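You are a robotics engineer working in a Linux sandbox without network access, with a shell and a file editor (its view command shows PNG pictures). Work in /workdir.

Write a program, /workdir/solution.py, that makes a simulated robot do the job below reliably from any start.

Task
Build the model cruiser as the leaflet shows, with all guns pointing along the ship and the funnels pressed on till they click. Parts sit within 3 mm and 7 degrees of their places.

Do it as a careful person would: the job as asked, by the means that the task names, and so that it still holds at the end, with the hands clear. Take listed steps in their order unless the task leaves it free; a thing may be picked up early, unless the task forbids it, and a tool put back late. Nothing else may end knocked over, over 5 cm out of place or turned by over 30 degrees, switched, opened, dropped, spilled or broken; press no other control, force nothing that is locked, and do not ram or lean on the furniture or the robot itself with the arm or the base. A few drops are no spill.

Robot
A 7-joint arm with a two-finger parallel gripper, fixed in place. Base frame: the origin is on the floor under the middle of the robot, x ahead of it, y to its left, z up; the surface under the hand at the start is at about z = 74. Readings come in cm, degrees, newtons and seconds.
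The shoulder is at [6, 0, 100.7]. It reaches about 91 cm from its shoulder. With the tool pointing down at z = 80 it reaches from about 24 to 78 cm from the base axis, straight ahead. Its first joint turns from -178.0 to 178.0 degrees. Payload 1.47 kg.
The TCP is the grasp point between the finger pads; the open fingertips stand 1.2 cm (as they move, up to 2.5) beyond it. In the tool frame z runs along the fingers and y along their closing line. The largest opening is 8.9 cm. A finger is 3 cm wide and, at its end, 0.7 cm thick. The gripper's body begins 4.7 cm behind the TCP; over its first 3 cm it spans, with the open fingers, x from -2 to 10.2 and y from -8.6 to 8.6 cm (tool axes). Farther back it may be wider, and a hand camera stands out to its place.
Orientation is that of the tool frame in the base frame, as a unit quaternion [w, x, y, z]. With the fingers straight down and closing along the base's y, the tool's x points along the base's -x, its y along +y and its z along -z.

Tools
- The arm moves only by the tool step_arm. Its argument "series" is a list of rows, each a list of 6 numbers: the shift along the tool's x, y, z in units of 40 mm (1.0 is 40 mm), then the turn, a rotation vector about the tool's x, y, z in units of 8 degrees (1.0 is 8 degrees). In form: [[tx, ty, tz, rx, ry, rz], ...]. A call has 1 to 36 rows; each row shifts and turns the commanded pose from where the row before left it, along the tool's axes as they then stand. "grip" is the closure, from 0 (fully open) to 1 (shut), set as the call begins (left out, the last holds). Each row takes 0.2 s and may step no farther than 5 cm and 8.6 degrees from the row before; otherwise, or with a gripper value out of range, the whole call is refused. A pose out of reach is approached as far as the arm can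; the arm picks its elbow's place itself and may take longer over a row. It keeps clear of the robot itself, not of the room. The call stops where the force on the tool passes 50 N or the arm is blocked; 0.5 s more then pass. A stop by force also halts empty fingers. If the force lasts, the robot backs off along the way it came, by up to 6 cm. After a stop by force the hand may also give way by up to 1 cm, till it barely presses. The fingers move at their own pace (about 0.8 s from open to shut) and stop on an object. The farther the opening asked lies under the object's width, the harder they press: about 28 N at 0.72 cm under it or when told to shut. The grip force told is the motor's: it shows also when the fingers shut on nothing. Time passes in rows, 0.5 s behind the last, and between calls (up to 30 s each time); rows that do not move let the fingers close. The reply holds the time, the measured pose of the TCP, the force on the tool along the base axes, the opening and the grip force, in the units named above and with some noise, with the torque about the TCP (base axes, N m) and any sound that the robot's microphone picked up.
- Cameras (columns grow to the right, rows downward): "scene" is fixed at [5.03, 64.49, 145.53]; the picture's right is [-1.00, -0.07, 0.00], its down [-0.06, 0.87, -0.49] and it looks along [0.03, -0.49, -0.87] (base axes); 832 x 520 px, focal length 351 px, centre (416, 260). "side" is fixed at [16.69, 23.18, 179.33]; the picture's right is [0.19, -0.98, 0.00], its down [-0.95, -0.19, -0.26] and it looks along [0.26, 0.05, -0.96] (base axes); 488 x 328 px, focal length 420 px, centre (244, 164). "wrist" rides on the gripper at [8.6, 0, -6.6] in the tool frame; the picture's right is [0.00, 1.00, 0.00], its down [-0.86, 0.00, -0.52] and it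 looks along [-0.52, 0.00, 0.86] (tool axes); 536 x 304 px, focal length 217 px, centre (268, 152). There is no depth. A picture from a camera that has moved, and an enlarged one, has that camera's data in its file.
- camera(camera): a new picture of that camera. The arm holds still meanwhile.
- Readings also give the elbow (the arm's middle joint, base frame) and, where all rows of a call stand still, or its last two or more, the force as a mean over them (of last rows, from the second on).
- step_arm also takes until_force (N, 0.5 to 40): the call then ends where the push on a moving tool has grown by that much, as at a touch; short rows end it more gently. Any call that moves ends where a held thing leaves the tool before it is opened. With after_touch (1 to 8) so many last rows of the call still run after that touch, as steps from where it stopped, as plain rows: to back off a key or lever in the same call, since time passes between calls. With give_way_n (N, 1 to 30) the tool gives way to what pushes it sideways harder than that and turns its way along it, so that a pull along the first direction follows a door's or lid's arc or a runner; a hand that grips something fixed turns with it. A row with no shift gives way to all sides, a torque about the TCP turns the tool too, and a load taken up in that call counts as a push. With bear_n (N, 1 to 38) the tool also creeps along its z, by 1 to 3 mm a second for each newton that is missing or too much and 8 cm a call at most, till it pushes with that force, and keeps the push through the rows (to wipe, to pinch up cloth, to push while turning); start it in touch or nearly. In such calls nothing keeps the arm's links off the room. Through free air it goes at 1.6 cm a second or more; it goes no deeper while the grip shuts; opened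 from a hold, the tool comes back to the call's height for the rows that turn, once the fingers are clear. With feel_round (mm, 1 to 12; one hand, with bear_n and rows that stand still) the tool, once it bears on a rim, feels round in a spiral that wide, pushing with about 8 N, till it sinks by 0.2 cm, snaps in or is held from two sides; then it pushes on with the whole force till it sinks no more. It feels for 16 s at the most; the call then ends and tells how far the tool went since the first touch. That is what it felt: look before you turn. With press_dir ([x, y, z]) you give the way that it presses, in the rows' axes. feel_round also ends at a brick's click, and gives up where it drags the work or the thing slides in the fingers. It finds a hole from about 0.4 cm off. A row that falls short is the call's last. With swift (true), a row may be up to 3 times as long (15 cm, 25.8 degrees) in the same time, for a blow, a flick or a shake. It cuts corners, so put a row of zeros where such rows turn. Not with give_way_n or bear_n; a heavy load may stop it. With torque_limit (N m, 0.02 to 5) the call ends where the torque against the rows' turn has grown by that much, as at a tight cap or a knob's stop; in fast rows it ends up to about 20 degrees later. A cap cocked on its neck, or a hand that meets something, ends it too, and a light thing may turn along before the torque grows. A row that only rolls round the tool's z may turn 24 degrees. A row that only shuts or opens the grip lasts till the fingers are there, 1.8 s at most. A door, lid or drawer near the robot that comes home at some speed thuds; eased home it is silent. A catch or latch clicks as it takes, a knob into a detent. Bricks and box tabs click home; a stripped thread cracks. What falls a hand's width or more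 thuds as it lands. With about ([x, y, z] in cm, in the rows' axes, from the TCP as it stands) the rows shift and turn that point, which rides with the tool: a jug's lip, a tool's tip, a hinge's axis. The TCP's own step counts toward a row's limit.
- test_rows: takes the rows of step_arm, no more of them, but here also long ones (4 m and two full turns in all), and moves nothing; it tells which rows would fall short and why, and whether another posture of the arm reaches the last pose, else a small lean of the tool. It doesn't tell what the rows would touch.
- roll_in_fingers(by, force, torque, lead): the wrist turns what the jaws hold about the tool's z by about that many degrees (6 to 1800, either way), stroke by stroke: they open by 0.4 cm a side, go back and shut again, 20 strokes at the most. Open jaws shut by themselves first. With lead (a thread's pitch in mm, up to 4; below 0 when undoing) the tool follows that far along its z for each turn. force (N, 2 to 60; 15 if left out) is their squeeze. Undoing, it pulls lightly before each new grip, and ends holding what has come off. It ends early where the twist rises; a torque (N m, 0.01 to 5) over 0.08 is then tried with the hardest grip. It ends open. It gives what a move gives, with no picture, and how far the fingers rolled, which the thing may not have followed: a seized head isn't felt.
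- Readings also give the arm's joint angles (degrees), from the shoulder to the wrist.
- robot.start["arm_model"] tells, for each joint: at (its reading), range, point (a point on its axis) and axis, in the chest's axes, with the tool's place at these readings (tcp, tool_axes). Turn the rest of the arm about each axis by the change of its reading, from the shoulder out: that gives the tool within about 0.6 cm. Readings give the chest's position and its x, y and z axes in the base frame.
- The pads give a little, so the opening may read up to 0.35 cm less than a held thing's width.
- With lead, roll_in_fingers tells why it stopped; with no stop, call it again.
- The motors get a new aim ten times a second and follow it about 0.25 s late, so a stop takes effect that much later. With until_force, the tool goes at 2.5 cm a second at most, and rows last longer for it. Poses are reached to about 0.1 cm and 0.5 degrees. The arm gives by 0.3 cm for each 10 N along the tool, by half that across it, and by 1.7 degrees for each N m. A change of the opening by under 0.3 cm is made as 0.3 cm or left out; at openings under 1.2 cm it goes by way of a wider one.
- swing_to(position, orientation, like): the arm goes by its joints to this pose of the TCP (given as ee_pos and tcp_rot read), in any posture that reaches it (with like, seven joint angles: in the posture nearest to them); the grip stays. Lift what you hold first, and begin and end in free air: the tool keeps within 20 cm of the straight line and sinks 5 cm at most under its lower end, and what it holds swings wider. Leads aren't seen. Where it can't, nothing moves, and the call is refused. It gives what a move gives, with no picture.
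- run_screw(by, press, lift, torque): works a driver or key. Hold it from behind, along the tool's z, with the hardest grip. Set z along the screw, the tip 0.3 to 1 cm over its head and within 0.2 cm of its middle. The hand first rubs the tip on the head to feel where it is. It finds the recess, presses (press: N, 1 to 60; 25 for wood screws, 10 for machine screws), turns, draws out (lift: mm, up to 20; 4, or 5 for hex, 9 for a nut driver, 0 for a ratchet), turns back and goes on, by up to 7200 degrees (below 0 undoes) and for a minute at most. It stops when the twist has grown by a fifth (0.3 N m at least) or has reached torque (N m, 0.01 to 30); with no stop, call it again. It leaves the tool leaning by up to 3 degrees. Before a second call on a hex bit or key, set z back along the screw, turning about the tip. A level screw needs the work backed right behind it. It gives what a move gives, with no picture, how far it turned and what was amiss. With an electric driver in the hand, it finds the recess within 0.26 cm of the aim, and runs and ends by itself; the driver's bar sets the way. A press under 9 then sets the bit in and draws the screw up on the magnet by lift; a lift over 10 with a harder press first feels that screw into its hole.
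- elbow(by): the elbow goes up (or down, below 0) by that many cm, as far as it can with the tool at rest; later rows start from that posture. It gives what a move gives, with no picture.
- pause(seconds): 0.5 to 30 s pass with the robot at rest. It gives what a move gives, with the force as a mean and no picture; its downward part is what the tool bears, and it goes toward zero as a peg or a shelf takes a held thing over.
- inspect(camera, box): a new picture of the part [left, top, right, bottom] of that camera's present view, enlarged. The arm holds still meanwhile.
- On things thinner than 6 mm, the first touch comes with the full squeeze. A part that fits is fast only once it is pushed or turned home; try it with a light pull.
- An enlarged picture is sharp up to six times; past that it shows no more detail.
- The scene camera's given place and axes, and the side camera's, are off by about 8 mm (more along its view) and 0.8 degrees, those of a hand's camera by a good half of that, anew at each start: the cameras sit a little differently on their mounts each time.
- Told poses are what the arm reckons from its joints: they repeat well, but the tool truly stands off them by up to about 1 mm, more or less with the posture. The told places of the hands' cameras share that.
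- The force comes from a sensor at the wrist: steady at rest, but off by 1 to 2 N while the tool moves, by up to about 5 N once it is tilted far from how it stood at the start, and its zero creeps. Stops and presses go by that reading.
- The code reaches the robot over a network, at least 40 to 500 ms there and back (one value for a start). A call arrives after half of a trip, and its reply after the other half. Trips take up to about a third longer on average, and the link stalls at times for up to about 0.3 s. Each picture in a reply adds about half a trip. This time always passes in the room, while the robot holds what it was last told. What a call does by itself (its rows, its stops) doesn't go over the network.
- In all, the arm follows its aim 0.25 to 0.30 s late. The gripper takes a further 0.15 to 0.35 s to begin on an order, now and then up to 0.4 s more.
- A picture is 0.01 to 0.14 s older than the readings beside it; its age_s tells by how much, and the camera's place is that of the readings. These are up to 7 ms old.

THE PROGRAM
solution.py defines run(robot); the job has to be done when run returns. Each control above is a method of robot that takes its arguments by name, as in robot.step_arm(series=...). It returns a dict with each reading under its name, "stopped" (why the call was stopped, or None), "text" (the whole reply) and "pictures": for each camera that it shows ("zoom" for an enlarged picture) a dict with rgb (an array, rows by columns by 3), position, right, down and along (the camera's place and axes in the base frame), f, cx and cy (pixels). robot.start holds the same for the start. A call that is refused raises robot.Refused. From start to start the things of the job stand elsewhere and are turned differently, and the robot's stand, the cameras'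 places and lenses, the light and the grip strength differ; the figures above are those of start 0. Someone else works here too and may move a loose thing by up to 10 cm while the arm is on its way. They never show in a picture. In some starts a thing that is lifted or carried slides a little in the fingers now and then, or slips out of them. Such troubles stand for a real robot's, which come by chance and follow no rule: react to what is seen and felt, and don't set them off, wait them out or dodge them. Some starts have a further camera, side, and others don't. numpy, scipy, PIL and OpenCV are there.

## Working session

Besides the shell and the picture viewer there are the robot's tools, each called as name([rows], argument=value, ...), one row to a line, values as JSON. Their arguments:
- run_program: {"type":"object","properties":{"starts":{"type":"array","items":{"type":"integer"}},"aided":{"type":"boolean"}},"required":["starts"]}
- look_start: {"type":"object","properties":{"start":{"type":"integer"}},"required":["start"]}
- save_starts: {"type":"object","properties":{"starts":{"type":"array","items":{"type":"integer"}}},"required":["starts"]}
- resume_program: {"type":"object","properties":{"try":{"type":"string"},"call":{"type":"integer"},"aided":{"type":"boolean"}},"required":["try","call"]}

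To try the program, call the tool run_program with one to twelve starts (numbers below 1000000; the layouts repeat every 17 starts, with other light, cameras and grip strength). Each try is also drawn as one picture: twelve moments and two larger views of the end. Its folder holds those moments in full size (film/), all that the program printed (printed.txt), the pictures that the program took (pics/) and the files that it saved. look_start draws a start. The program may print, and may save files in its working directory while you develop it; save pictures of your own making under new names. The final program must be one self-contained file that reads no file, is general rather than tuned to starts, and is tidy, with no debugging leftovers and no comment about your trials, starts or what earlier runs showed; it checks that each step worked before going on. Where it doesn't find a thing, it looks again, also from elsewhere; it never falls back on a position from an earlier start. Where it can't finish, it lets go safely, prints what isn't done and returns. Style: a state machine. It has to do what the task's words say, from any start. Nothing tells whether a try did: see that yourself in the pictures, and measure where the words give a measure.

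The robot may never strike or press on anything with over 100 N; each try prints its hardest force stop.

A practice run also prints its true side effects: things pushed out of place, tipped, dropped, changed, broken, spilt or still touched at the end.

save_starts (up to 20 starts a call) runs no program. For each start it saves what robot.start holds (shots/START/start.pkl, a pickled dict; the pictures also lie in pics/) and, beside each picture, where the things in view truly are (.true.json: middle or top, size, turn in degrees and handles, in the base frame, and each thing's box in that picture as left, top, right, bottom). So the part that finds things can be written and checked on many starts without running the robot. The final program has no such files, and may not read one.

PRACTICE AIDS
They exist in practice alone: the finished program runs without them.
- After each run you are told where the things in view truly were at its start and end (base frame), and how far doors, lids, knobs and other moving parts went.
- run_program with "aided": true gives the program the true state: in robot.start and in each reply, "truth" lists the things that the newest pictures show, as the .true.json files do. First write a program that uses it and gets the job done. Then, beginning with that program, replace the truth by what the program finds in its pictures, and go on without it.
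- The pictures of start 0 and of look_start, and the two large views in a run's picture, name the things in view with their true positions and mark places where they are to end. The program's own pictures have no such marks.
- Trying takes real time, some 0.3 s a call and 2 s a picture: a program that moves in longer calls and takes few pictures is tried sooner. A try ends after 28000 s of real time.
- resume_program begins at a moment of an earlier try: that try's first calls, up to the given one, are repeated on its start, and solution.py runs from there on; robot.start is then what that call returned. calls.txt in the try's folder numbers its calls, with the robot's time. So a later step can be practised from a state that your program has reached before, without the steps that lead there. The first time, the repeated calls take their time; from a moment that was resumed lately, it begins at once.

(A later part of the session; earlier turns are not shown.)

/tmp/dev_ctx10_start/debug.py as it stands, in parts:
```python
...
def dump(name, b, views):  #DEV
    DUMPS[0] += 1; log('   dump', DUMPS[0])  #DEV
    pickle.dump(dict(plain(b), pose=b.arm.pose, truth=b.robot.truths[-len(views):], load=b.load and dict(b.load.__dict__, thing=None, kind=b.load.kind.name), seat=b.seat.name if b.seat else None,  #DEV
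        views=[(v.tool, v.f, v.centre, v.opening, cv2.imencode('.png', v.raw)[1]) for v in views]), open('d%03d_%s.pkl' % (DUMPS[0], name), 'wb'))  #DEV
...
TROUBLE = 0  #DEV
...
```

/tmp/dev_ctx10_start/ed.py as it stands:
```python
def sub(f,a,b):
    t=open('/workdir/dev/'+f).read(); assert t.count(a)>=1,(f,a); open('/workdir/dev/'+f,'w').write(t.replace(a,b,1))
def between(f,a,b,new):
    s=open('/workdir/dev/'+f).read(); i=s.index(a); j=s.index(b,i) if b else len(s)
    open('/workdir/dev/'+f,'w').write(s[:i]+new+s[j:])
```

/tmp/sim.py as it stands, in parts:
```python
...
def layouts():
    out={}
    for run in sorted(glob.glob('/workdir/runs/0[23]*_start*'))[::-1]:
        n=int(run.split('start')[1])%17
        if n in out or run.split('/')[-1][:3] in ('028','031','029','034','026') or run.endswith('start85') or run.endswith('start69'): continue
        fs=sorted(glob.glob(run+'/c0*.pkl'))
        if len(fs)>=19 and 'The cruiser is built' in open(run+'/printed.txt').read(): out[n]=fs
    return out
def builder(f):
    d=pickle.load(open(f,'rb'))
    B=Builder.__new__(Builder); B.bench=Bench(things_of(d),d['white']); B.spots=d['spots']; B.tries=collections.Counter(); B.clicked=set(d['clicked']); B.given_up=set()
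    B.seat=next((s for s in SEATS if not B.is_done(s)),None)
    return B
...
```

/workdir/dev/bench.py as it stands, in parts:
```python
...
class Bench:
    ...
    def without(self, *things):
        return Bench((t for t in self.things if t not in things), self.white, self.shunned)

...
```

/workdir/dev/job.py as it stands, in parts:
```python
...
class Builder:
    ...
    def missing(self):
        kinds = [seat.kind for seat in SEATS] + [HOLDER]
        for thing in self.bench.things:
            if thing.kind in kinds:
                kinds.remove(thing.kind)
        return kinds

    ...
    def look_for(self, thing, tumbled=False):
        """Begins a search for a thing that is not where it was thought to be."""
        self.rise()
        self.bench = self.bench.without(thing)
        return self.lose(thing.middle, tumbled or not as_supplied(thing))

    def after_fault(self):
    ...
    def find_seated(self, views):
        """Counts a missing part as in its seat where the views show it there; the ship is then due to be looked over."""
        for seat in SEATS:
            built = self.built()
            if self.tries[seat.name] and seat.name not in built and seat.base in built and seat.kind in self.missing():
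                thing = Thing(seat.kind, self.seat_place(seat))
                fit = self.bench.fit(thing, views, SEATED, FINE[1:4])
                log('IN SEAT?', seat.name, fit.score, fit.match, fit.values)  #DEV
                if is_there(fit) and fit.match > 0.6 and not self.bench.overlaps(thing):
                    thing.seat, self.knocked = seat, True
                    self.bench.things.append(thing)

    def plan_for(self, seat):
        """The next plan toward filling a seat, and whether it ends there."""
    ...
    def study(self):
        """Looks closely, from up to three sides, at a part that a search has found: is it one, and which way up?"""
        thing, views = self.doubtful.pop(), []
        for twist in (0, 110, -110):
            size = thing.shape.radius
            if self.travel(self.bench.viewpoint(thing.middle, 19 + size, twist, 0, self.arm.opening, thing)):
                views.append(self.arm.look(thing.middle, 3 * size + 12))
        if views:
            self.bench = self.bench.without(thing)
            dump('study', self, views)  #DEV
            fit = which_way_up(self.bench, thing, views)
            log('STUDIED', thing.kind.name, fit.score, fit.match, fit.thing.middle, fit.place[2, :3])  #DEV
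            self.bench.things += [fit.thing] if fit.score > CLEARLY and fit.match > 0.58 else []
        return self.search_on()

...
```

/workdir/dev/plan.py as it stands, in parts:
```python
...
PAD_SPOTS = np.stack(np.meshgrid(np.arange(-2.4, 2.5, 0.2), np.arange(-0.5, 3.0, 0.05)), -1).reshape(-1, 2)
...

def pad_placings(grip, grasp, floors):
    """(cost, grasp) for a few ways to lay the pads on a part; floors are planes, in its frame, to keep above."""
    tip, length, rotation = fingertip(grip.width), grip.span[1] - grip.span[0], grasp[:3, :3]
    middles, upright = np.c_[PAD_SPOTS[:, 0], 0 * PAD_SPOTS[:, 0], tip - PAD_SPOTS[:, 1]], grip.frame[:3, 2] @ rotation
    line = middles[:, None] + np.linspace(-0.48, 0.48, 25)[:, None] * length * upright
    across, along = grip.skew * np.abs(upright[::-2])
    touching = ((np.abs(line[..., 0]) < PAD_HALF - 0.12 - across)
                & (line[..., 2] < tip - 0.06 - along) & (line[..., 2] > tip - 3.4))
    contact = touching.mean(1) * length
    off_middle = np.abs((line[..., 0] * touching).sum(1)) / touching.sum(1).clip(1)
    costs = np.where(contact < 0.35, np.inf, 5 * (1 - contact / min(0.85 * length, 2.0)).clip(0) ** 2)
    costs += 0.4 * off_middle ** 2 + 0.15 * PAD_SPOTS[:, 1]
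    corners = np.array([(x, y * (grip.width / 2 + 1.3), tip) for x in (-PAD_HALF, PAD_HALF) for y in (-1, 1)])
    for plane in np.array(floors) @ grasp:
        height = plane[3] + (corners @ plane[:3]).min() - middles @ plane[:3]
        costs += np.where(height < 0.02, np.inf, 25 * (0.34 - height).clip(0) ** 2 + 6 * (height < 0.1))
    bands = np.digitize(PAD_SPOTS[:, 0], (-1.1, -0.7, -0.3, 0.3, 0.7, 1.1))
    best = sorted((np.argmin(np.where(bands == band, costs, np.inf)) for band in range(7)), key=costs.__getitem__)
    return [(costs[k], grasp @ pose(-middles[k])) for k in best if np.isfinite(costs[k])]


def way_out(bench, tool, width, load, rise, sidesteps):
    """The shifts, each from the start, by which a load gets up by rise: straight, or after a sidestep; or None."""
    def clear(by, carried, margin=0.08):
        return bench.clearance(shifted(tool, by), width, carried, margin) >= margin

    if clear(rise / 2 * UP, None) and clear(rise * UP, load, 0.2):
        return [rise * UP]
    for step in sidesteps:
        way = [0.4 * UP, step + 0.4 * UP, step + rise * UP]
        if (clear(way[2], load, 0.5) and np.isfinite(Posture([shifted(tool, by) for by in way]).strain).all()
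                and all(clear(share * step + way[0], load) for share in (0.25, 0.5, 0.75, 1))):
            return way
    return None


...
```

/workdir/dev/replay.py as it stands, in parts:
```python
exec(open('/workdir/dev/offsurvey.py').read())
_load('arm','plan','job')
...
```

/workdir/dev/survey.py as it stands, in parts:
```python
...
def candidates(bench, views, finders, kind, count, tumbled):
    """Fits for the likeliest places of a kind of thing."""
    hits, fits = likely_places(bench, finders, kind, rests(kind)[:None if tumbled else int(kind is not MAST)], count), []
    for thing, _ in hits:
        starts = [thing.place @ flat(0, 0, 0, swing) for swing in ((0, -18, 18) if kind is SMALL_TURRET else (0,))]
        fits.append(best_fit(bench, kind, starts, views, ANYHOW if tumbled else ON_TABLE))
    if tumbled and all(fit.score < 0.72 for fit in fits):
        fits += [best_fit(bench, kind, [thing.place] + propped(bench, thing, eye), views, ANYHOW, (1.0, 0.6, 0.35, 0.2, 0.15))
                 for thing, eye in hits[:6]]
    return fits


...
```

```bash
cd /workdir && cp -r dev /tmp/dev_ctx11_start && python3 - <<'E'
exec(open('dev/ed.py').read())
sub('survey.py',"for thing, eye in hits[:6]]","for thing, eye in hits]")
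sub('job.py',"""            if self.tries[seat.name] and seat.name not in built and seat.base in built and seat.kind in self.missing():""",
"""            if self.tries[seat.name] and seat.name not in set(built) | self.given_up and seat.base in built \\
                    and seat.kind in self.missing():""")
sub('job.py',"""        if views:
            self.bench = self.bench.without(thing)
            dump('study'""","""        self.bench = self.bench.without(thing)
        if views:
            dump('study'""")
sub('plan.py',"""    costs += 0.4 * off_middle ** 2 + 0.15 * PAD_SPOTS[:, 1]
""","""    depth = ((tip - line[..., 2]) * touching).max(1)
    costs += 0.4 * off_middle ** 2 + 0.15 * PAD_SPOTS[:, 1] + 8 * (0.55 - depth).clip(0) ** 2
""")
E
dev/b; cat dev/arm.py dev/kin.py; cat dev/debug.py dev/head.py
```

```text
2382 ../solution.py
# ---------------------------------------------------------------- moving

class Arm:
    """The robot's controls in terms of tool poses, with its latest readings."""

    def __init__(self, robot):
        self.robot, self.mount, self.clicked = robot, np.eye(4), False
        self.take(robot.start)

    def take(self, reply):
        w, x, y, z = reply['tcp_rot']
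        self.pose = pose(reply['ee_pos'], Rotation.from_quat([x, y, z, w]).as_matrix())
        self.opening, self.squeeze = reply['gripper_width'], reply['gripper_force']
        self.force, self.joints = np.array(reply['wrist_force']), np.array(reply['joint angles'])
        self.stopped, self.at_rest = reply.get('stopped'), False
        self.clicked |= any(noise in str(reply.get('heard', '')) for noise in ('snap', 'click'))
        self.text = reply.get('text', '')  #DEV
        log('   .', self.pose[:3, 3], 'w', self.opening, self.squeeze, 'F', self.force, 'j', self.joints.round(), self.stopped or '', sound(self.text))  #DEV
        return not self.stopped

    def is_at(self, goal):
        off = six_of(inv(self.pose) @ goal)
        return np.linalg.norm(off[:3]) < 0.6 and np.linalg.norm(off[3:]) < 3

    def follow(self, poses, **options):
        """Goes through the poses, one a row; False if the arm was stopped on the way."""
        for first in range(0, len(poses), 36):
            if first and not self.is_at(poses[first - 1]):
                return False
            part = [self.pose] + list(poses[first:first + 36])
            rows = np.array([six_of(inv(a) @ b) for a, b in zip(part, part[1:])]) / (4, 4, 4, 8, 8, 8)
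            for half, most in ((rows[:, :3], 1.24), (rows[:, 3:], 1.07)):
                half /= np.maximum(np.linalg.norm(half, axis=1, keepdims=True) / most, 1)
            if not self.take(self.robot.step_arm(series=rows.tolist(), **options)):
                return False
        return True

    def straight(self, *goals, step=2.0, **options):
        poses, at = [], self.pose
        for goal in goals:
            move = six_of(inv(at) @ goal)
            n = 1 + int(max(np.linalg.norm(move[:3]) / step, np.linalg.norm(move[3:]) / 5))
            poses += [at @ nudge(move * (k + 1) / n) for k in range(n)]
            at = goal
        return self.follow(poses, **options)

    def shift(self, by, step=2.0, **options):
        """A plain shift in whole millimetres of the base's axes, which is as fine as the arm steps."""
        return self.straight(shifted(self.pose, np.round(by, 1)), step=step, **options)

    @staticmethod
    def closure(opening):
        return float(np.clip(1 - opening / WIDEST, 0, 1))

    def set_fingers(self, opening):
        self.take(self.robot.step_arm(series=[[0.0] * 6] * 2, grip=self.closure(opening)))

    def polar(self):
        values = polar(self.pose)
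        values[5] = wrap(values[5] + self.joints[6]) - self.joints[6]
        return values

    def out_of_posture(self, by):
        """Whether the elbow has drifted aside by so many degrees, or is about to bend the wrong way."""
        return abs(self.joints[2]) > by or self.joints[3] < 28

    def straighten(self):
        """Brings the elbow back up where it is out of posture; the hand has to be in free air."""
        posture = Posture(self.pose)
        if self.out_of_posture(15) and np.isfinite(posture.strain[0]):
            x, y, z, w = Rotation.from_matrix(self.pose[:3, :3]).as_quat()
            try:
                self.take(self.robot.swing_to(position=self.pose[:3, 3].tolist(), orientation=[w, x, y, z],
                                              like=posture.joints[0].tolist()))
            except self.robot.Refused:
                pass

    def wait(self, seconds):
        self.take(self.robot.pause(seconds=seconds))
        self.at_rest = True

    def look(self, point=None, width=None):
        """A wrist picture: the whole view, or about width cm of it round a point."""
        if not self.at_rest:
            self.wait(0.5)
        if point is None:
            picture = self.robot.camera(camera='wrist')['pictures']['wrist']
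        else:
            whole = self.robot.start['pictures']['wrist']
            size = np.array(whole['rgb'].shape[1::-1], float)
            x, y, z = apply(inv(self.pose @ CAMERA @ self.mount), point)
            half = size / 2 * np.clip(width * whole['f'] / max(z, 1) / size[0], 1 / 6, 1)
            middle = np.clip((whole['cx'], whole['cy']) + whole['f'] * np.array([x, y]) / max(z, 1), half, size - half)
            box = [*(middle - half).tolist(), *(middle + half).tolist()]
            picture = self.robot.inspect(camera='wrist', box=box)['pictures']['zoom']
        return View(picture, self.pose, self.opening, self.mount)


def joined(a, b):
    """Polar poses a row apart between two such poses, drawn in where they would lie out of reach."""
    d = b - a
    length = np.linalg.norm([d[0] * DEG * max(a[1], b[1]), d[1], d[2]])
    turning = abs(d[0] + d[5]) + math.hypot(d[3], d[4]) + abs(d[0]) * DEG * math.hypot(*b[3:5])
    if length < 0.02 and turning < 0.1:
        return []
    n = 1 + int(max(length / 3.2, turning / 7.5))
    shares = np.unique(np.r_[0.4, 1:n, n - 0.4, n]) / n
    return list(drawn_in(a + d * shares[:, None]))


def drawn_in(values):
    values = np.array(values, float).reshape(-1, 6)
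    for _ in range(3):
        values[:, 1] -= 1.1 * (Posture([from_polar(v) for v in values]).stretch - FULL_STRETCH).clip(0)
    return values


# ---------------------------------------------------------------- the arm's build

SHOULDER = np.array([6.0, 0.0, 100.7])
UPPER_ARM, FOREARM = math.hypot(5.25, 29.3), math.hypot(7.75, 34.25)
FOREARM_KINK = math.atan2(7.75, 34.25)
FULL_STRETCH = 64.2
WRIST_OFFSET, HAND_LENGTH = 7.6, 24.68
LINK_RADIUS = 6.0
WIDEST = 8.88
PAD_HALF, PAD_LENGTH = 1.5, 3.9
CAMERA = pose((8.6, 0, -6.6), np.array([[0, -0.8559, -0.5173], [1, 0, 0], [0, -0.5173, 0.8559]]))


def fingertip(opening):
    """How far the fingertips stand beyond the TCP."""
    return math.sqrt(5.5 ** 2 - (opening / 2 - 0.89) ** 2) - 3.0


@functools.lru_cache(None)
def hand_shape(tenths, whole):
    inner, tip = tenths / 20, fingertip(tenths / 10)
    solids = [Solid([(rectangle(4.0, 5.7), -16), (rectangle(2.3, 5.3), -4.6)], seen=False),
              box((-5.6, -1.7, -7.95), (-2.5, 1.7, -11.8)), box((7.4, -1.8, -6.0), (10.9, 1.8, -10.2)),
              box((3.0, -1.5, -9), (10, 1.5, -13)), lathe([(4.3, -26), (4.3, -16)], n=8, seen=False)] if whole else []
    for side in (-1, 1):
        def slab(half, near, far):
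            return rectangle(half, (far - near) / 2) + (0, side * (far + near) / 2)

        link = 0.75 * inner + 5.6
        solids += [prism(slab(PAD_HALF, inner, inner + 0.7), tip - PAD_LENGTH, tip, seen=False),
                   prism(slab(0.85, inner + 0.5, inner + 1.25), tip - 4.0, tip - 0.55, seen=False),
                   Solid([(slab(1.3, inner, link), -5.6), (slab(1.3, inner, link), -4.0),
                          (slab(1.5, inner, inner + 2.0), tip - 3.9)], seen=False)]
    return Shape(solids)


def hand(opening, whole=True):
    """The gripper with its camera, or the fingers alone, in the tool's frame."""
    return hand_shape(int(round(10 * min(max(opening, 0), WIDEST))), whole)


class Posture:
    """The arm with its elbow up, for a stack of tool poses; strain is infinite where it cannot do it."""

    def __init__(self, poses):
        poses = np.asarray(poses).reshape(-1, 4, 4)
        along = poses[:, :3, 2]
        self.flange = poses[:, :3, 3] - HAND_LENGTH * along
        forearm = unit((self.flange - SHOULDER) * (1, 1, 0))
        for _ in range(8):
            offset = unit(forearm - (forearm * along).sum(1, keepdims=True) * along)
            self.wrist = self.flange - WRIST_OFFSET * offset
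            reach = self.wrist - SHOULDER
            out = unit(reach * (1, 1, 0))
            self.stretch = np.linalg.norm(reach, axis=1)
            rise = np.arcsin(reach[:, 2] / self.stretch)
            upper, fore = (np.arccos(((a * a - b * b + self.stretch ** 2) / (2 * a * self.stretch)).clip(-1, 1))
                           for a, b in ((UPPER_ARM, FOREARM), (FOREARM, UPPER_ARM)))
            slope = rise - fore - FOREARM_KINK
            forearm = unit(forearm + out * np.cos(slope)[:, None] + UP * np.sin(slope)[:, None])
        self.elbow = SHOULDER + UPPER_ARM * (out * np.cos(rise + upper)[:, None] + UP * np.sin(rise + upper)[:, None])
        hinge, pitch = np.cross(UP, out), unit(np.cross(forearm, along))
        shoulder = math.pi / 2 - rise - upper - math.atan2(5.25, 29.3)
        self.joints = np.stack([
            np.arctan2(out[:, 1], out[:, 0]), shoulder, 0 * rise, math.pi / 2 - slope - shoulder,
            np.arctan2((np.cross(hinge, pitch) * forearm).sum(1), (hinge * pitch).sum(1)),
            np.arccos((forearm * along).sum(1).clip(-1, 1)),
            np.arctan2(-(poses[:, :3, 0] * pitch).sum(1), -(poses[:, :3, 1] * pitch).sum(1))], 1) / DEG
        fold, roll, bend, twist = np.abs(self.joints[:, 3:]).T
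        self.lean = np.arccos((-along[:, 2]).clip(-1, 1)) / DEG
        limits = [(self.stretch, 61.5, FULL_STRETCH), (fold, 155, 172), (roll, 55, 95), (-bend, -40, -18), (twist, 135, 166)]
        self.strain = sum(np.where(value > most, np.inf, 1.5 * ((value - easy) / (most - easy)).clip(0) ** 2)
                          for value, easy, most in limits)


def hand_pose(position, psi, lean=0.0):
    """The tool pointing down, its camera looking toward the heading psi, tipped camera-up by lean."""
    return pose(position, turn(UP, psi) @ np.diag([-1.0, 1, -1]) @ turn((0, 1, 0), lean))


def polar(T):
    """A tool pose as bearing, radius, height, lean (two numbers) and twist, all about the shoulder."""
    out = T[:3, 3] - SHOULDER
    bearing = heading(out)
    R = turn(UP, -bearing) @ T[:3, :3]
    lean = unit(np.cross(-UP, R[:, 2])) * angle(-UP, R[:, 2])
    level = Rotation.from_rotvec(-lean * DEG).as_matrix() @ R
    return np.array([bearing, math.hypot(*out[:2]), T[2, 3], lean[0], lean[1], heading(level[:, 0])])


def from_polar(values):
    bearing, radius, height, lean_x, lean_y, twist = values
    about = turn(UP, bearing)
    lean = Rotation.from_rotvec(np.array([lean_x, lean_y, 0]) * DEG).as_matrix()
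    return pose(SHOULDER * (1, 1, 0) + about @ (radius, 0, height), about @ lean @ turn(UP, twist) @ np.diag([1.0, -1, -1]))


import pickle, time, re  #DEV
np.set_printoptions(precision=2, suppress=True, linewidth=200)  #DEV
LOG = open('log.txt', 'w')  #DEV
def log(*a):  #DEV
    print('%6.1f' % time.process_time(), *[round(x, 3) if isinstance(x, float) else x for x in a], file=LOG, flush=True)  #DEV
def sound(t):  #DEV
    return ' | '.join(l for l in t.split('\n') if re.search('sound|hear|click|thud|short|felt|sank', l))  #DEV
def show(p):  #DEV
    a, b = Posture(p.pick), Posture(p.goal @ inv(p.in_hand))  #DEV
    return '%s cost %.1f w %.1f/%.1f lean %.0f %.0f str %.1f %.1f tw %.0f %.0f tilt %.1f pad %s at %s' % (p.thing.kind.name, p.cost, p.width, p.opening, a.lean[0], b.lean[0], a.stretch[0], b.stretch[0], a.joints[0, 6], b.joints[0, 6], angle(p.goal[:3, 2], UP), p.in_hand[:3, 3].round(1), p.thing.middle)  #DEV
KEPT = [0]  #DEV
def keep(name, view, things, others):  #DEV
    im = (255 * (view.image[:, :, ::-1].clip(0, 255) / 255.) ** .7).astype('u1')  #DEV
    for k, t in enumerate(things):  #DEV
        s = view.sighting(t.shape, t.place, [o for o in list(things) + list(others) if o is not t])  #DEV
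        for u, v in s.samples()[1]: cv2.circle(im, (int(round(u * 8)), int(round(v * 8))), 5, (255, 255, 0) if k else (255, 0, 255), -1, cv2.LINE_AA, 3)  #DEV
    KEPT[0] += 1; cv2.imwrite('k%03d_%s.jpg' % (KEPT[0], name), im); log('   kept', KEPT[0])  #DEV
DUMPS = [0]  #DEV
def dump(name, b, views):  #DEV
    DUMPS[0] += 1; log('   dump', DUMPS[0])  #DEV
    pickle.dump(dict(plain(b), pose=b.arm.pose, truth=b.robot.truths[-len(views):], load=b.load and dict(b.load.__dict__, thing=None, kind=b.load.kind.name), seat=b.seat.name if b.seat else None,  #DEV
        views=[(v.tool, v.f, v.centre, v.opening, cv2.imencode('.png', v.raw)[1]) for v in views]), open('d%03d_%s.pkl' % (DUMPS[0], name), 'wb'))  #DEV
RESUME = None  #DEV
class Counting:  #DEV
    def __init__(self, robot):  #DEV
        self.truths = []  #DEV
        self.real, self.calls, self.Refused, self.start = robot, 0, robot.Refused, robot.start  #DEV
        if RESUME: self.start = dict(robot.pause(seconds=0.5), pictures={'wrist': dict(rgb=np.zeros((304, 536, 3)), f=216.8, cx=268., cy=152.)})  #DEV
    def __getattr__(self, name):  #DEV
        def call(**k):  #DEV
            self.calls += 1  #DEV
            r = getattr(self.real, name)(**k)  #DEV
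            if name in ('inspect', 'camera'): self.truths.append(r.get('truth'))  #DEV
            return r  #DEV
        return call  #DEV
def plain(b):  #DEV
    T = [(t.kind.name, t.place, t.seat.name if t.seat else None, [dict(s.__dict__, patches=[]) for s in t.shape.solids] if t.kind.name == 'obstacle' else None) for t in b.bench.things]  #DEV
    return dict(things=T, white=b.bench.white, mount=b.arm.mount, spots=b.spots, tries=b.tries, given_up=b.given_up, clicked=b.clicked)  #DEV
def things_of(d):  #DEV
    out = []  #DEV
    for name, place, seat, solids in d['things']:  #DEV
        if solids:  #DEV
            S = [Solid.__new__(Solid) for _ in solids]  #DEV
            for s, x in zip(S, solids): s.__dict__.update(x, patches=[])  #DEV
            out.append(obstacle(place, *S))  #DEV
        else:  #DEV
            out.append(Thing(next(k for k in KINDS + (HULL,) if k.name == name), place)); out[-1].seat = next((s for s in SEATS if s.name == seat), None)  #DEV
    return out  #DEV
def checkpoint(b):  #DEV
    pickle.dump(plain(b), open('c%04d.pkl' % b.robot.calls, 'wb'))  #DEV
def restore(b):  #DEV
    d = pickle.loads(RESUME)  #DEV
    b.bench, b.arm.mount, b.spots, b.tries, b.given_up = Bench(things_of(d), d['white']), d['mount'], d['spots'], d['tries'], d['given_up']  #DEV
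    b.clicked, b.changed = d.get('clicked') or {t.seat.name for t in b.bench.of_kind(FUNNEL) if t.seat}, True  #DEV
    return State.CHOOSE  #DEV
TROUBLE = 0  #DEV
DROPS = {}  #DEV
def trouble(b, route):  #DEV
    rng = DROPS.setdefault('rng', np.random.default_rng(int(1000 * abs(b.bench.hull.place[0, 3])) % 9973))  #DEV
    if b.seat.name in DROPS or len(route) < 8 or not b.load.final: return route  #DEV
    DROPS[b.seat.name] = 1  #DEV
    if rng.random() > TROUBLE: return route  #DEV
    k = min(int(len(route) * rng.uniform(0.3, 1.0)), len(route) - 2)  #DEV
    b.arm.follow(route[:k]); log('TROUBLE', b.seat.name, k, len(route), b.held().middle)  #DEV
    b.arm.follow(route[k:k + 3] + route[k + 2:k + 3] * 2, grip=b.arm.closure(b.load.width + 0.6)); b.arm.set_fingers(b.load.width - SQUEEZE)  #DEV
    b.check_load(); return route[k + 3:] or route[-1:]  #DEV
import collections
import enum
import functools
import itertools
import math

import cv2
import numpy as np
from scipy import fft, ndimage, optimize, spatial
from scipy.spatial.transform import Rotation
```

```bash
cd /workdir && cat /tmp/sim.py; cat dev/offsurvey.py; cat dev/b
```

```text
exec(open('/workdir/dev/replay.py').read())
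import sys, time, os
def log(*a): pass
def layouts():
    out={}
    for run in sorted(glob.glob('/workdir/runs/0[23]*_start*'))[::-1]:
        n=int(run.split('start')[1])%17
        if n in out or run.split('/')[-1][:3] in ('028','031','029','034','026') or run.endswith('start85') or run.endswith('start69'): continue
        fs=sorted(glob.glob(run+'/c0*.pkl'))
        if len(fs)>=19 and 'The cruiser is built' in open(run+'/printed.txt').read(): out[n]=fs
    return out
def builder(f):
    d=pickle.load(open(f,'rb'))
    B=Builder.__new__(Builder); B.bench=Bench(things_of(d),d['white']); B.spots=d['spots']; B.tries=collections.Counter(); B.clicked=set(d['clicked']); B.given_up=set()
    B.seat=next((s for s in SEATS if not B.is_done(s)),None)
    return B
def case(seed,L):
    rng=np.random.default_rng(seed)
    while True:
        n=rng.choice(sorted(L)); f=rng.choice(L[n]); B=builder(f)
        if not B.seat: continue
        parts=B.loose(B.seat.kind)
        if not parts: continue
        t=parts[rng.integers(len(parts))]
        group=[t] if t.kind is not MAST else B.loose(MAST,HOLDER)
        if t.kind is MAST: t=B.loose(HOLDER)[0]
        for _ in range(30):
            a=rng.uniform(0,360); d=rng.uniform(5,10); yaw=rng.uniform(-90,90) if t.kind is FUNNEL else rng.uniform(-15,15)
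            ch=moved(np.eye(4),t.middle,(d*math.cos(a*DEG),d*math.sin(a*DEG),0,0,0,yaw))
            scene=B.bench.without(*group)
            p=apply(inv(B.bench.hull.place)@ch,t.middle)
            if scene.gap(t.shape,ch@t.place,1.0)>=1.0 and -34<p[0] and -33<p[1]<13: break
        else: continue
        for g in group: g.place=ch@g.place
        return n,f,B,t,p
def solve(B,t):
    """plan till all parts of the kind are in their seats"""
    story=[]; kind=B.seat.kind
    for o in B.loose(*KINDS): o.may_wait=o is not t
    for it in range(12):
        seat=B.seat=next((s for s in SEATS if not B.is_done(s)),None)
        if not seat or seat.kind is not kind or t.seat: return True,story
        plan,final=B.fetch_early(),False
        if not plan: plan,final=B.plan_for(seat)
        if not plan: return False,story
        th=plan.thing; story.append('%s%s%s:%.1f'%('' if th is t else '('+th.kind.name+')','R' if plan.rough else '','F' if final else 'm',plan.cost))
        if final: th.place,th.seat=B.seat_place(seat),seat; B.clicked.add(seat.name)
        else: th.place=shifted(plan.goal,(TABLE-lowest(th.shape,plan.goal))*UP)
    return False,story
if __name__=='__main__':
    L=layouts(); near=float(os.environ.get('NEAR',99))
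    seeds=range(int(sys.argv[1]),int(sys.argv[2]),int(sys.argv[3])) if sys.argv[1]!='-s' else map(int,sys.argv[2:])
    for seed in seeds:
        n,f,B,t,p=case(seed,L); t0=time.process_time()
        g=gap_between(t.shape,t.place,HULL.shape,B.bench.hull.place,9); r=np.linalg.norm((t.middle-SHOULDER)[:2])
        if g>near and r<76: print(seed,'skip',flush=True); continue
        yaw=heading((inv(B.bench.hull.place)@t.place)[:,2 if t.kind is FUNNEL else 0]); name=B.seat.name
        ok,story=solve(B,t)
        print(seed,'ok  ' if ok else 'FAIL','L%d'%n,t.kind.name,p[:2].round(1),'yaw %.0f gap %.1f r %.0f'%(yaw,g,r),name,' '.join(story),'%.0fs'%(time.process_time()-t0),flush=True)
exec(open('/workdir/dev/off.py').read())
_load('bench','survey')
import time,os
def log(*a): print(*a)
def truth(s):
    out=[]
    for f in glob.glob(f'/workdir/shots/{s%17}/pics/*.true.json'):
        for t in json.load(open(f))['things']:
            if t not in out and not any(o['centre']==t['centre'] for o in out): out.append(t)
    return out
def load(run,s):
    fs=[f for f in sorted(glob.glob(f'/workdir/runs/{run}_start{s}/pics/*.png')) if '/000_' not in f][:11]
    P=[pic(f) for f in fs]; V=[View(p,opening=8.88) for p in P]
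    sc,H=find_hull(V[0]); hull=Thing(HULL,H); bench=Bench([hull])
    hull.place=bench.fit(hull,V[:1],LEVEL,(1.2,.6,.4)).place
    hull.place,M=calibrate(hull,[V[i] for i in (0,1,5,6,7,8,9,10)]); fit=1
    V=[View(p,None,8.88,M) for p in P]
    return bench,hull,V,fit
#!/bin/bash
/workdir/dev/build.sh $1 bench.py survey.py plan.py job.py
```

```bash
cd /workdir
cat > /tmp/cmp.py <<'E'
__name__='x'; exec(open('/tmp/sim.py').read())
new=pad_placings
src=open('/tmp/dev_ctx11_start/plan.py').read(); exec(src[src.index('def pad_placings'):src.index('def way_out')]); old=pad_placings
L=layouts()
for n in sorted(L)[int(sys.argv[1])::2]:
    for f in L[n]:
        out=[]
        for fn in (old,new):
            pad_placings=fn; B=builder(f)
            if not B.seat: break
            plan,final=B.plan_for(B.seat); out.append((plan,final))
        if len(out)==2:
            (a,fa),(b,fb)=out
            if (a is None)!=(b is None) or a and (fa!=fb or np.abs(a.in_hand-b.in_hand).max()>.02):
                print(n,B.seat.name,*[(p and (round(p.cost,1),round(p.width,1),p.in_hand[:3,3].round(2),fl)) for p,fl in out],flush=True)
E
(timeout 560 python3 /tmp/cmp.py 0 > /tmp/c0.txt 2>&1 &) ; timeout 560 python3 /tmp/cmp.py 1 > /tmp/c1.txt 2>&1; sleep 15; cat /tmp/c0.txt /tmp/c1.txt | sed 's/np.float64//g; s/array//g' | cut -c1-200
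```

```text
2 deckhouse ((7.2), 5.9, ([-0.  ,  1.25,  4.33]), True) None
6 aft funnel ((10.1), 2.4, ([-1.91,  0.  ,  3.99]), True) ((10.2), 2.4, ([-1.71, -0.  ,  3.79]), True)
8 deckhouse ((7.4), 5.9, ([ 0.  , -3.25,  4.33]), True) ((2.7), 2.4, ([2.88, 0.  , 1.71]), False)
8 fore funnel ((9.7), 2.4, ([-1.91,  0.  ,  3.99]), True) ((9.8), 2.4, ([-1.71,  0.  ,  3.79]), True)
8 middle funnel ((10.5), 2.4, ([-1.91,  0.  ,  3.99]), True) ((10.5), 2.4, ([-1.91,  0.  ,  3.79]), True)
12 deckhouse ((11.4), 5.9, ([-0.  , -1.25,  4.33]), False) ((2.3), 2.4, ([-2.9 ,  0.  ,  1.94]), False)
16 aft small turret, starboard ((38.1), 4.3, ([ 0.  , -1.05,  1.14]), False) ((38.3), 4.3, ([ 0.  , -1.05,  1.09]), False)
16 starboard lifeboat ((8.7), 5.9, ([-0.  ,  1.25,  4.33]), False) ((13.8), (5.4), ([ 0.41, -0.2 ,  1.69]), False)
16 starboard lifeboat ((8.7), 5.9, ([-0.  ,  1.25,  4.33]), False) ((13.8), (5.4), ([ 0.41, -0.2 ,  1.69]), False)
16 starboard lifeboat ((27.8), 5.3, ([ 1.8 , -0.  ,  2.11]), False) ((28.3), 5.3, ([ 1.8 , -0.  ,  1.86]), False)
16 starboard lifeboat ((28.0), 5.3, ([ 1.8 , -0.  ,  2.11]), False) ((29.1), 5.3, ([ 1.8 , -0.  ,  2.01]), False)
16 starboard lifeboat ((27.8), 5.3, ([ 1.8 , -0.  ,  2.11]), False) ((29.0), 5.3, ([-1.8 , -0.  ,  1.86]), False)
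16 starboard lifeboat ((28.5), 5.3, ([ 1.8 , -0.  ,  2.11]), False) ((31.7), 5.3, ([1.79, 0.  , 2.24]), False)
16 starboard lifeboat ((28.0), 5.3, ([ 1.8 , -0.  ,  2.11]), False) ((29.6), 5.3, ([1.79, 0.  , 2.19]), False)
16 starboard lifeboat ((29.2), 5.3, ([ 1.8 , -0.  ,  2.11]), False) ((32.4), 5.3, ([1.79, 0.  , 2.24]), False)
16 starboard lifeboat ((29.2), 5.3, ([ 1.8 , -0.  ,  2.11]), False) ((31.1), 5.3, ([1.79, 0.  , 2.19]), False)
16 starboard lifeboat ((27.9), 5.3, ([1.8 , 0.  , 2.11]), False) ((29.1), 5.3, ([ 1.79, -0.  ,  2.19]), False)
16 starboard lifeboat ((28.2), 5.3, ([1.8 , 0.  , 2.11]), False) ((29.8), 5.3, ([1.8 , 0.  , 2.06]), False)
16 starboard lifeboat ((28.2), 5.3, ([1.8 , 0.  , 2.11]), False) ((29.8), 5.3, ([1.8 , 0.  , 2.06]), False)
16 starboard lifeboat ((30.4), 5.3, ([1.8 , 0.  , 2.11]), False) ((32.1), 5.3, ([1.8 , 0.  , 2.06]), False)
16 starboard lifeboat ((30.4), 5.3, ([1.8 , 0.  , 2.11]), False) ((32.1), 5.3, ([1.8 , 0.  , 2.06]), False)
1 deckhouse ((9.3), 5.9, ([-1.84, -3.25,  4.29]), True) ((14.0), 3.9, ([0.4 , 0.  , 3.84]), False)
1 aft funnel ((8.0), 2.4, ([-2.9 ,  0.  ,  2.39]), False) ((8.1), 2.4, ([-2.9 ,  0.  ,  1.94]), False)
3 deckhouse ((7.0), 5.9, ([-0.  ,  1.25,  4.33]), True) ((0.2), 2.1, ([ 0.  , -0.  ,  2.87]), False)
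3 aft funnel ((8.0), 2.4, ([-2.9 ,  0.  ,  2.39]), False) ((8.3), 2.4, ([-2.9 ,  0.  ,  1.94]), False)
5 aft twin turret ((10.4), (3.3), ([ 0.48, -0.  ,  3.57]), False) ((10.5), (3.3), ([ 0.48, -0.  ,  3.52]), False)
5 middle funnel ((10.2), 2.4, ([-1.91,  0.  ,  3.99]), True) ((10.3), 2.4, ([-1.71,  0.  ,  3.79]), True)
5 aft funnel ((8.2), 2.4, ([2.9 , 0.  , 2.39]), False) ((8.2), 2.4, ([2.9 , 0.  , 1.94]), False)
7 deckhouse ((7.0), 5.9, ([ 0.  , -3.25,  4.33]), True) ((0.5), 2.1, ([ 0.  , -0.  ,  2.85]), False)
7 middle funnel ((9.8), 2.4, ([-1.91,  0.  ,  3.99]), True) ((10.0), 2.4, ([-1.71,  0.  ,  3.79]), True)
7 aft funnel ((8.0), 2.4, ([2.9 , 0.  , 2.39]), False) ((8.1), 2.4, ([2.9 , 0.  , 1.94]), False)
9 aft small turret, starboard ((9.1), 4.3, ([-0.67, -1.05,  3.06]), True) ((9.2), 4.3, ([-0.67, -1.05,  3.01]), True)
9 deckhouse ((7.0), 5.9, ([-0.  ,  1.25,  4.33]), True) ((2.5), 2.4, ([-2.88,  0.  ,  2.47]), False)
11 aft small turret, starboard ((6.7), 4.3, ([-0.13, -1.05,  3.06]), True) ((6.7), 4.3, ([-0.13, -1.05,  2.96]), True)
11 middle funnel ((8.0), 2.4, ([-2.9 ,  0.  ,  2.39]), False) ((8.1), 2.4, ([-2.9 ,  0.  ,  1.94]), False)
11 aft funnel ((8.3), 2.4, ([-3.7 , -0.  ,  2.39]), False) ((8.3), 2.4, ([-3.7 ,  0.  ,  1.94]), False)
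13 deckhouse ((7.0), 5.9, ([-0.  ,  1.25,  4.33]), True) ((2.4), 2.4, ([-2.9 ,  0.  ,  1.94]), False)
15 aft funnel ((8.4), 2.4, ([2.9 , 0.  , 2.39]), False) ((8.4), 2.4, ([2.9 , 0.  , 1.94]), False)
```

```bash
cd /workdir && sed -i 's/8 \* (0.55 - depth)/12 * (0.45 - depth)/' dev/plan.py && (timeout 560 python3 /tmp/cmp.py 0 > /tmp/c0.txt 2>&1 &) ; cd /workdir; timeout 560 python3 /tmp/cmp.py 1 > /tmp/c1.txt 2>&1; sleep 25; cat /tmp/c0.txt /tmp/c1.txt | sed 's/np.float64//g; s/array//g' | cut -c1-200
```

```text
6 aft funnel ((10.1), 2.4, ([-1.91,  0.  ,  3.99]), True) ((10.1), 2.4, ([-1.71, -0.  ,  3.79]), True)
8 fore funnel ((9.7), 2.4, ([-1.91,  0.  ,  3.99]), True) ((9.7), 2.4, ([-1.71,  0.  ,  3.79]), True)
8 middle funnel ((10.5), 2.4, ([-1.91,  0.  ,  3.99]), True) ((10.5), 2.4, ([-1.91,  0.  ,  3.79]), True)
16 starboard lifeboat ((27.8), 5.3, ([ 1.8 , -0.  ,  2.11]), False) ((28.1), 5.3, ([ 1.8 , -0.  ,  1.86]), False)
16 starboard lifeboat ((28.0), 5.3, ([ 1.8 , -0.  ,  2.11]), False) ((28.9), 5.3, ([1.8 , 0.  , 1.96]), False)
16 starboard lifeboat ((27.8), 5.3, ([ 1.8 , -0.  ,  2.11]), False) ((28.8), 5.3, ([-1.8 , -0.  ,  1.86]), False)
16 starboard lifeboat ((28.5), 5.3, ([ 1.8 , -0.  ,  2.11]), False) ((31.5), 5.3, ([1.79, 0.  , 2.24]), False)
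16 starboard lifeboat ((28.0), 5.3, ([ 1.8 , -0.  ,  2.11]), False) ((29.4), 5.3, ([1.79, 0.  , 2.19]), False)
16 starboard lifeboat ((29.2), 5.3, ([ 1.8 , -0.  ,  2.11]), False) ((32.3), 5.3, ([1.79, 0.  , 2.24]), False)
16 starboard lifeboat ((29.2), 5.3, ([ 1.8 , -0.  ,  2.11]), False) ((30.9), 5.3, ([1.79, 0.  , 2.19]), False)
16 starboard lifeboat ((27.9), 5.3, ([1.8 , 0.  , 2.11]), False) ((28.9), 5.3, ([ 1.79, -0.  ,  2.19]), False)
16 starboard lifeboat ((28.2), 5.3, ([1.8 , 0.  , 2.11]), False) ((29.6), 5.3, ([1.8 , 0.  , 2.06]), False)
16 starboard lifeboat ((28.2), 5.3, ([1.8 , 0.  , 2.11]), False) ((29.6), 5.3, ([1.8 , 0.  , 2.06]), False)
16 starboard lifeboat ((30.4), 5.3, ([1.8 , 0.  , 2.11]), False) ((31.9), 5.3, ([1.8 , 0.  , 2.06]), False)
16 starboard lifeboat ((30.4), 5.3, ([1.8 , 0.  , 2.11]), False) ((31.9), 5.3, ([1.8 , 0.  , 2.06]), False)
16 starboard lifeboat ((30.4), 5.3, ([1.8 , 0.  , 2.11]), False) ((31.9), 5.3, ([1.8 , 0.  , 2.06]), False)

16 starboard lifeboat ((28.2), 5.3, ([1.8 , 0.  , 2.11]), False) ((29.8), 5.3, ([1.8 , 0.  , 2.06]), False)
16 starboard lifeboat ((28.2), 5.3, ([1.8 , 0.  , 2.11]), False) ((29.8), 5.3, ([1.8 , 0.  , 2.06]), False)
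1 deckhouse ((9.3), 5.9, ([-1.84, -3.25,  4.29]), True) ((14.0), 3.9, ([0.4 , 0.  , 3.84]), False)
1 aft funnel ((8.0), 2.4, ([-2.9 ,  0.  ,  2.39]), False) ((8.1), 2.4, ([-2.9 ,  0.  ,  2.04]), False)
3 aft funnel ((8.0), 2.4, ([-2.9 ,  0.  ,  2.39]), False) ((8.2), 2.4, ([-2.1 ,  0.  ,  2.04]), False)
5 middle funnel ((10.2), 2.4, ([-1.91,  0.  ,  3.99]), True) ((10.2), 2.4, ([-1.71,  0.  ,  3.79]), True)
5 aft funnel ((8.2), 2.4, ([2.9 , 0.  , 2.39]), False) ((8.2), 2.4, ([2.9 , 0.  , 2.04]), False)
7 middle funnel ((9.8), 2.4, ([-1.91,  0.  ,  3.99]), True) ((9.9), 2.4, ([-1.71,  0.  ,  3.79]), True)
7 aft funnel ((8.0), 2.4, ([2.9 , 0.  , 2.39]), False) ((8.1), 2.4, ([2.9 , 0.  , 2.04]), False)
11 middle funnel ((8.0), 2.4, ([-2.9 ,  0.  ,  2.39]), False) ((8.1), 2.4, ([-2.9 ,  0.  ,  2.04]), False)
11 aft funnel ((8.3), 2.4, ([-3.7 , -0.  ,  2.39]), False) ((8.3), 2.4, ([-3.7 ,  0.  ,  2.04]), False)
15 aft funnel ((8.4), 2.4, ([2.9 , 0.  , 2.39]), False) ((8.4), 2.4, ([2.9 , 0.  , 2.04]), False)
```

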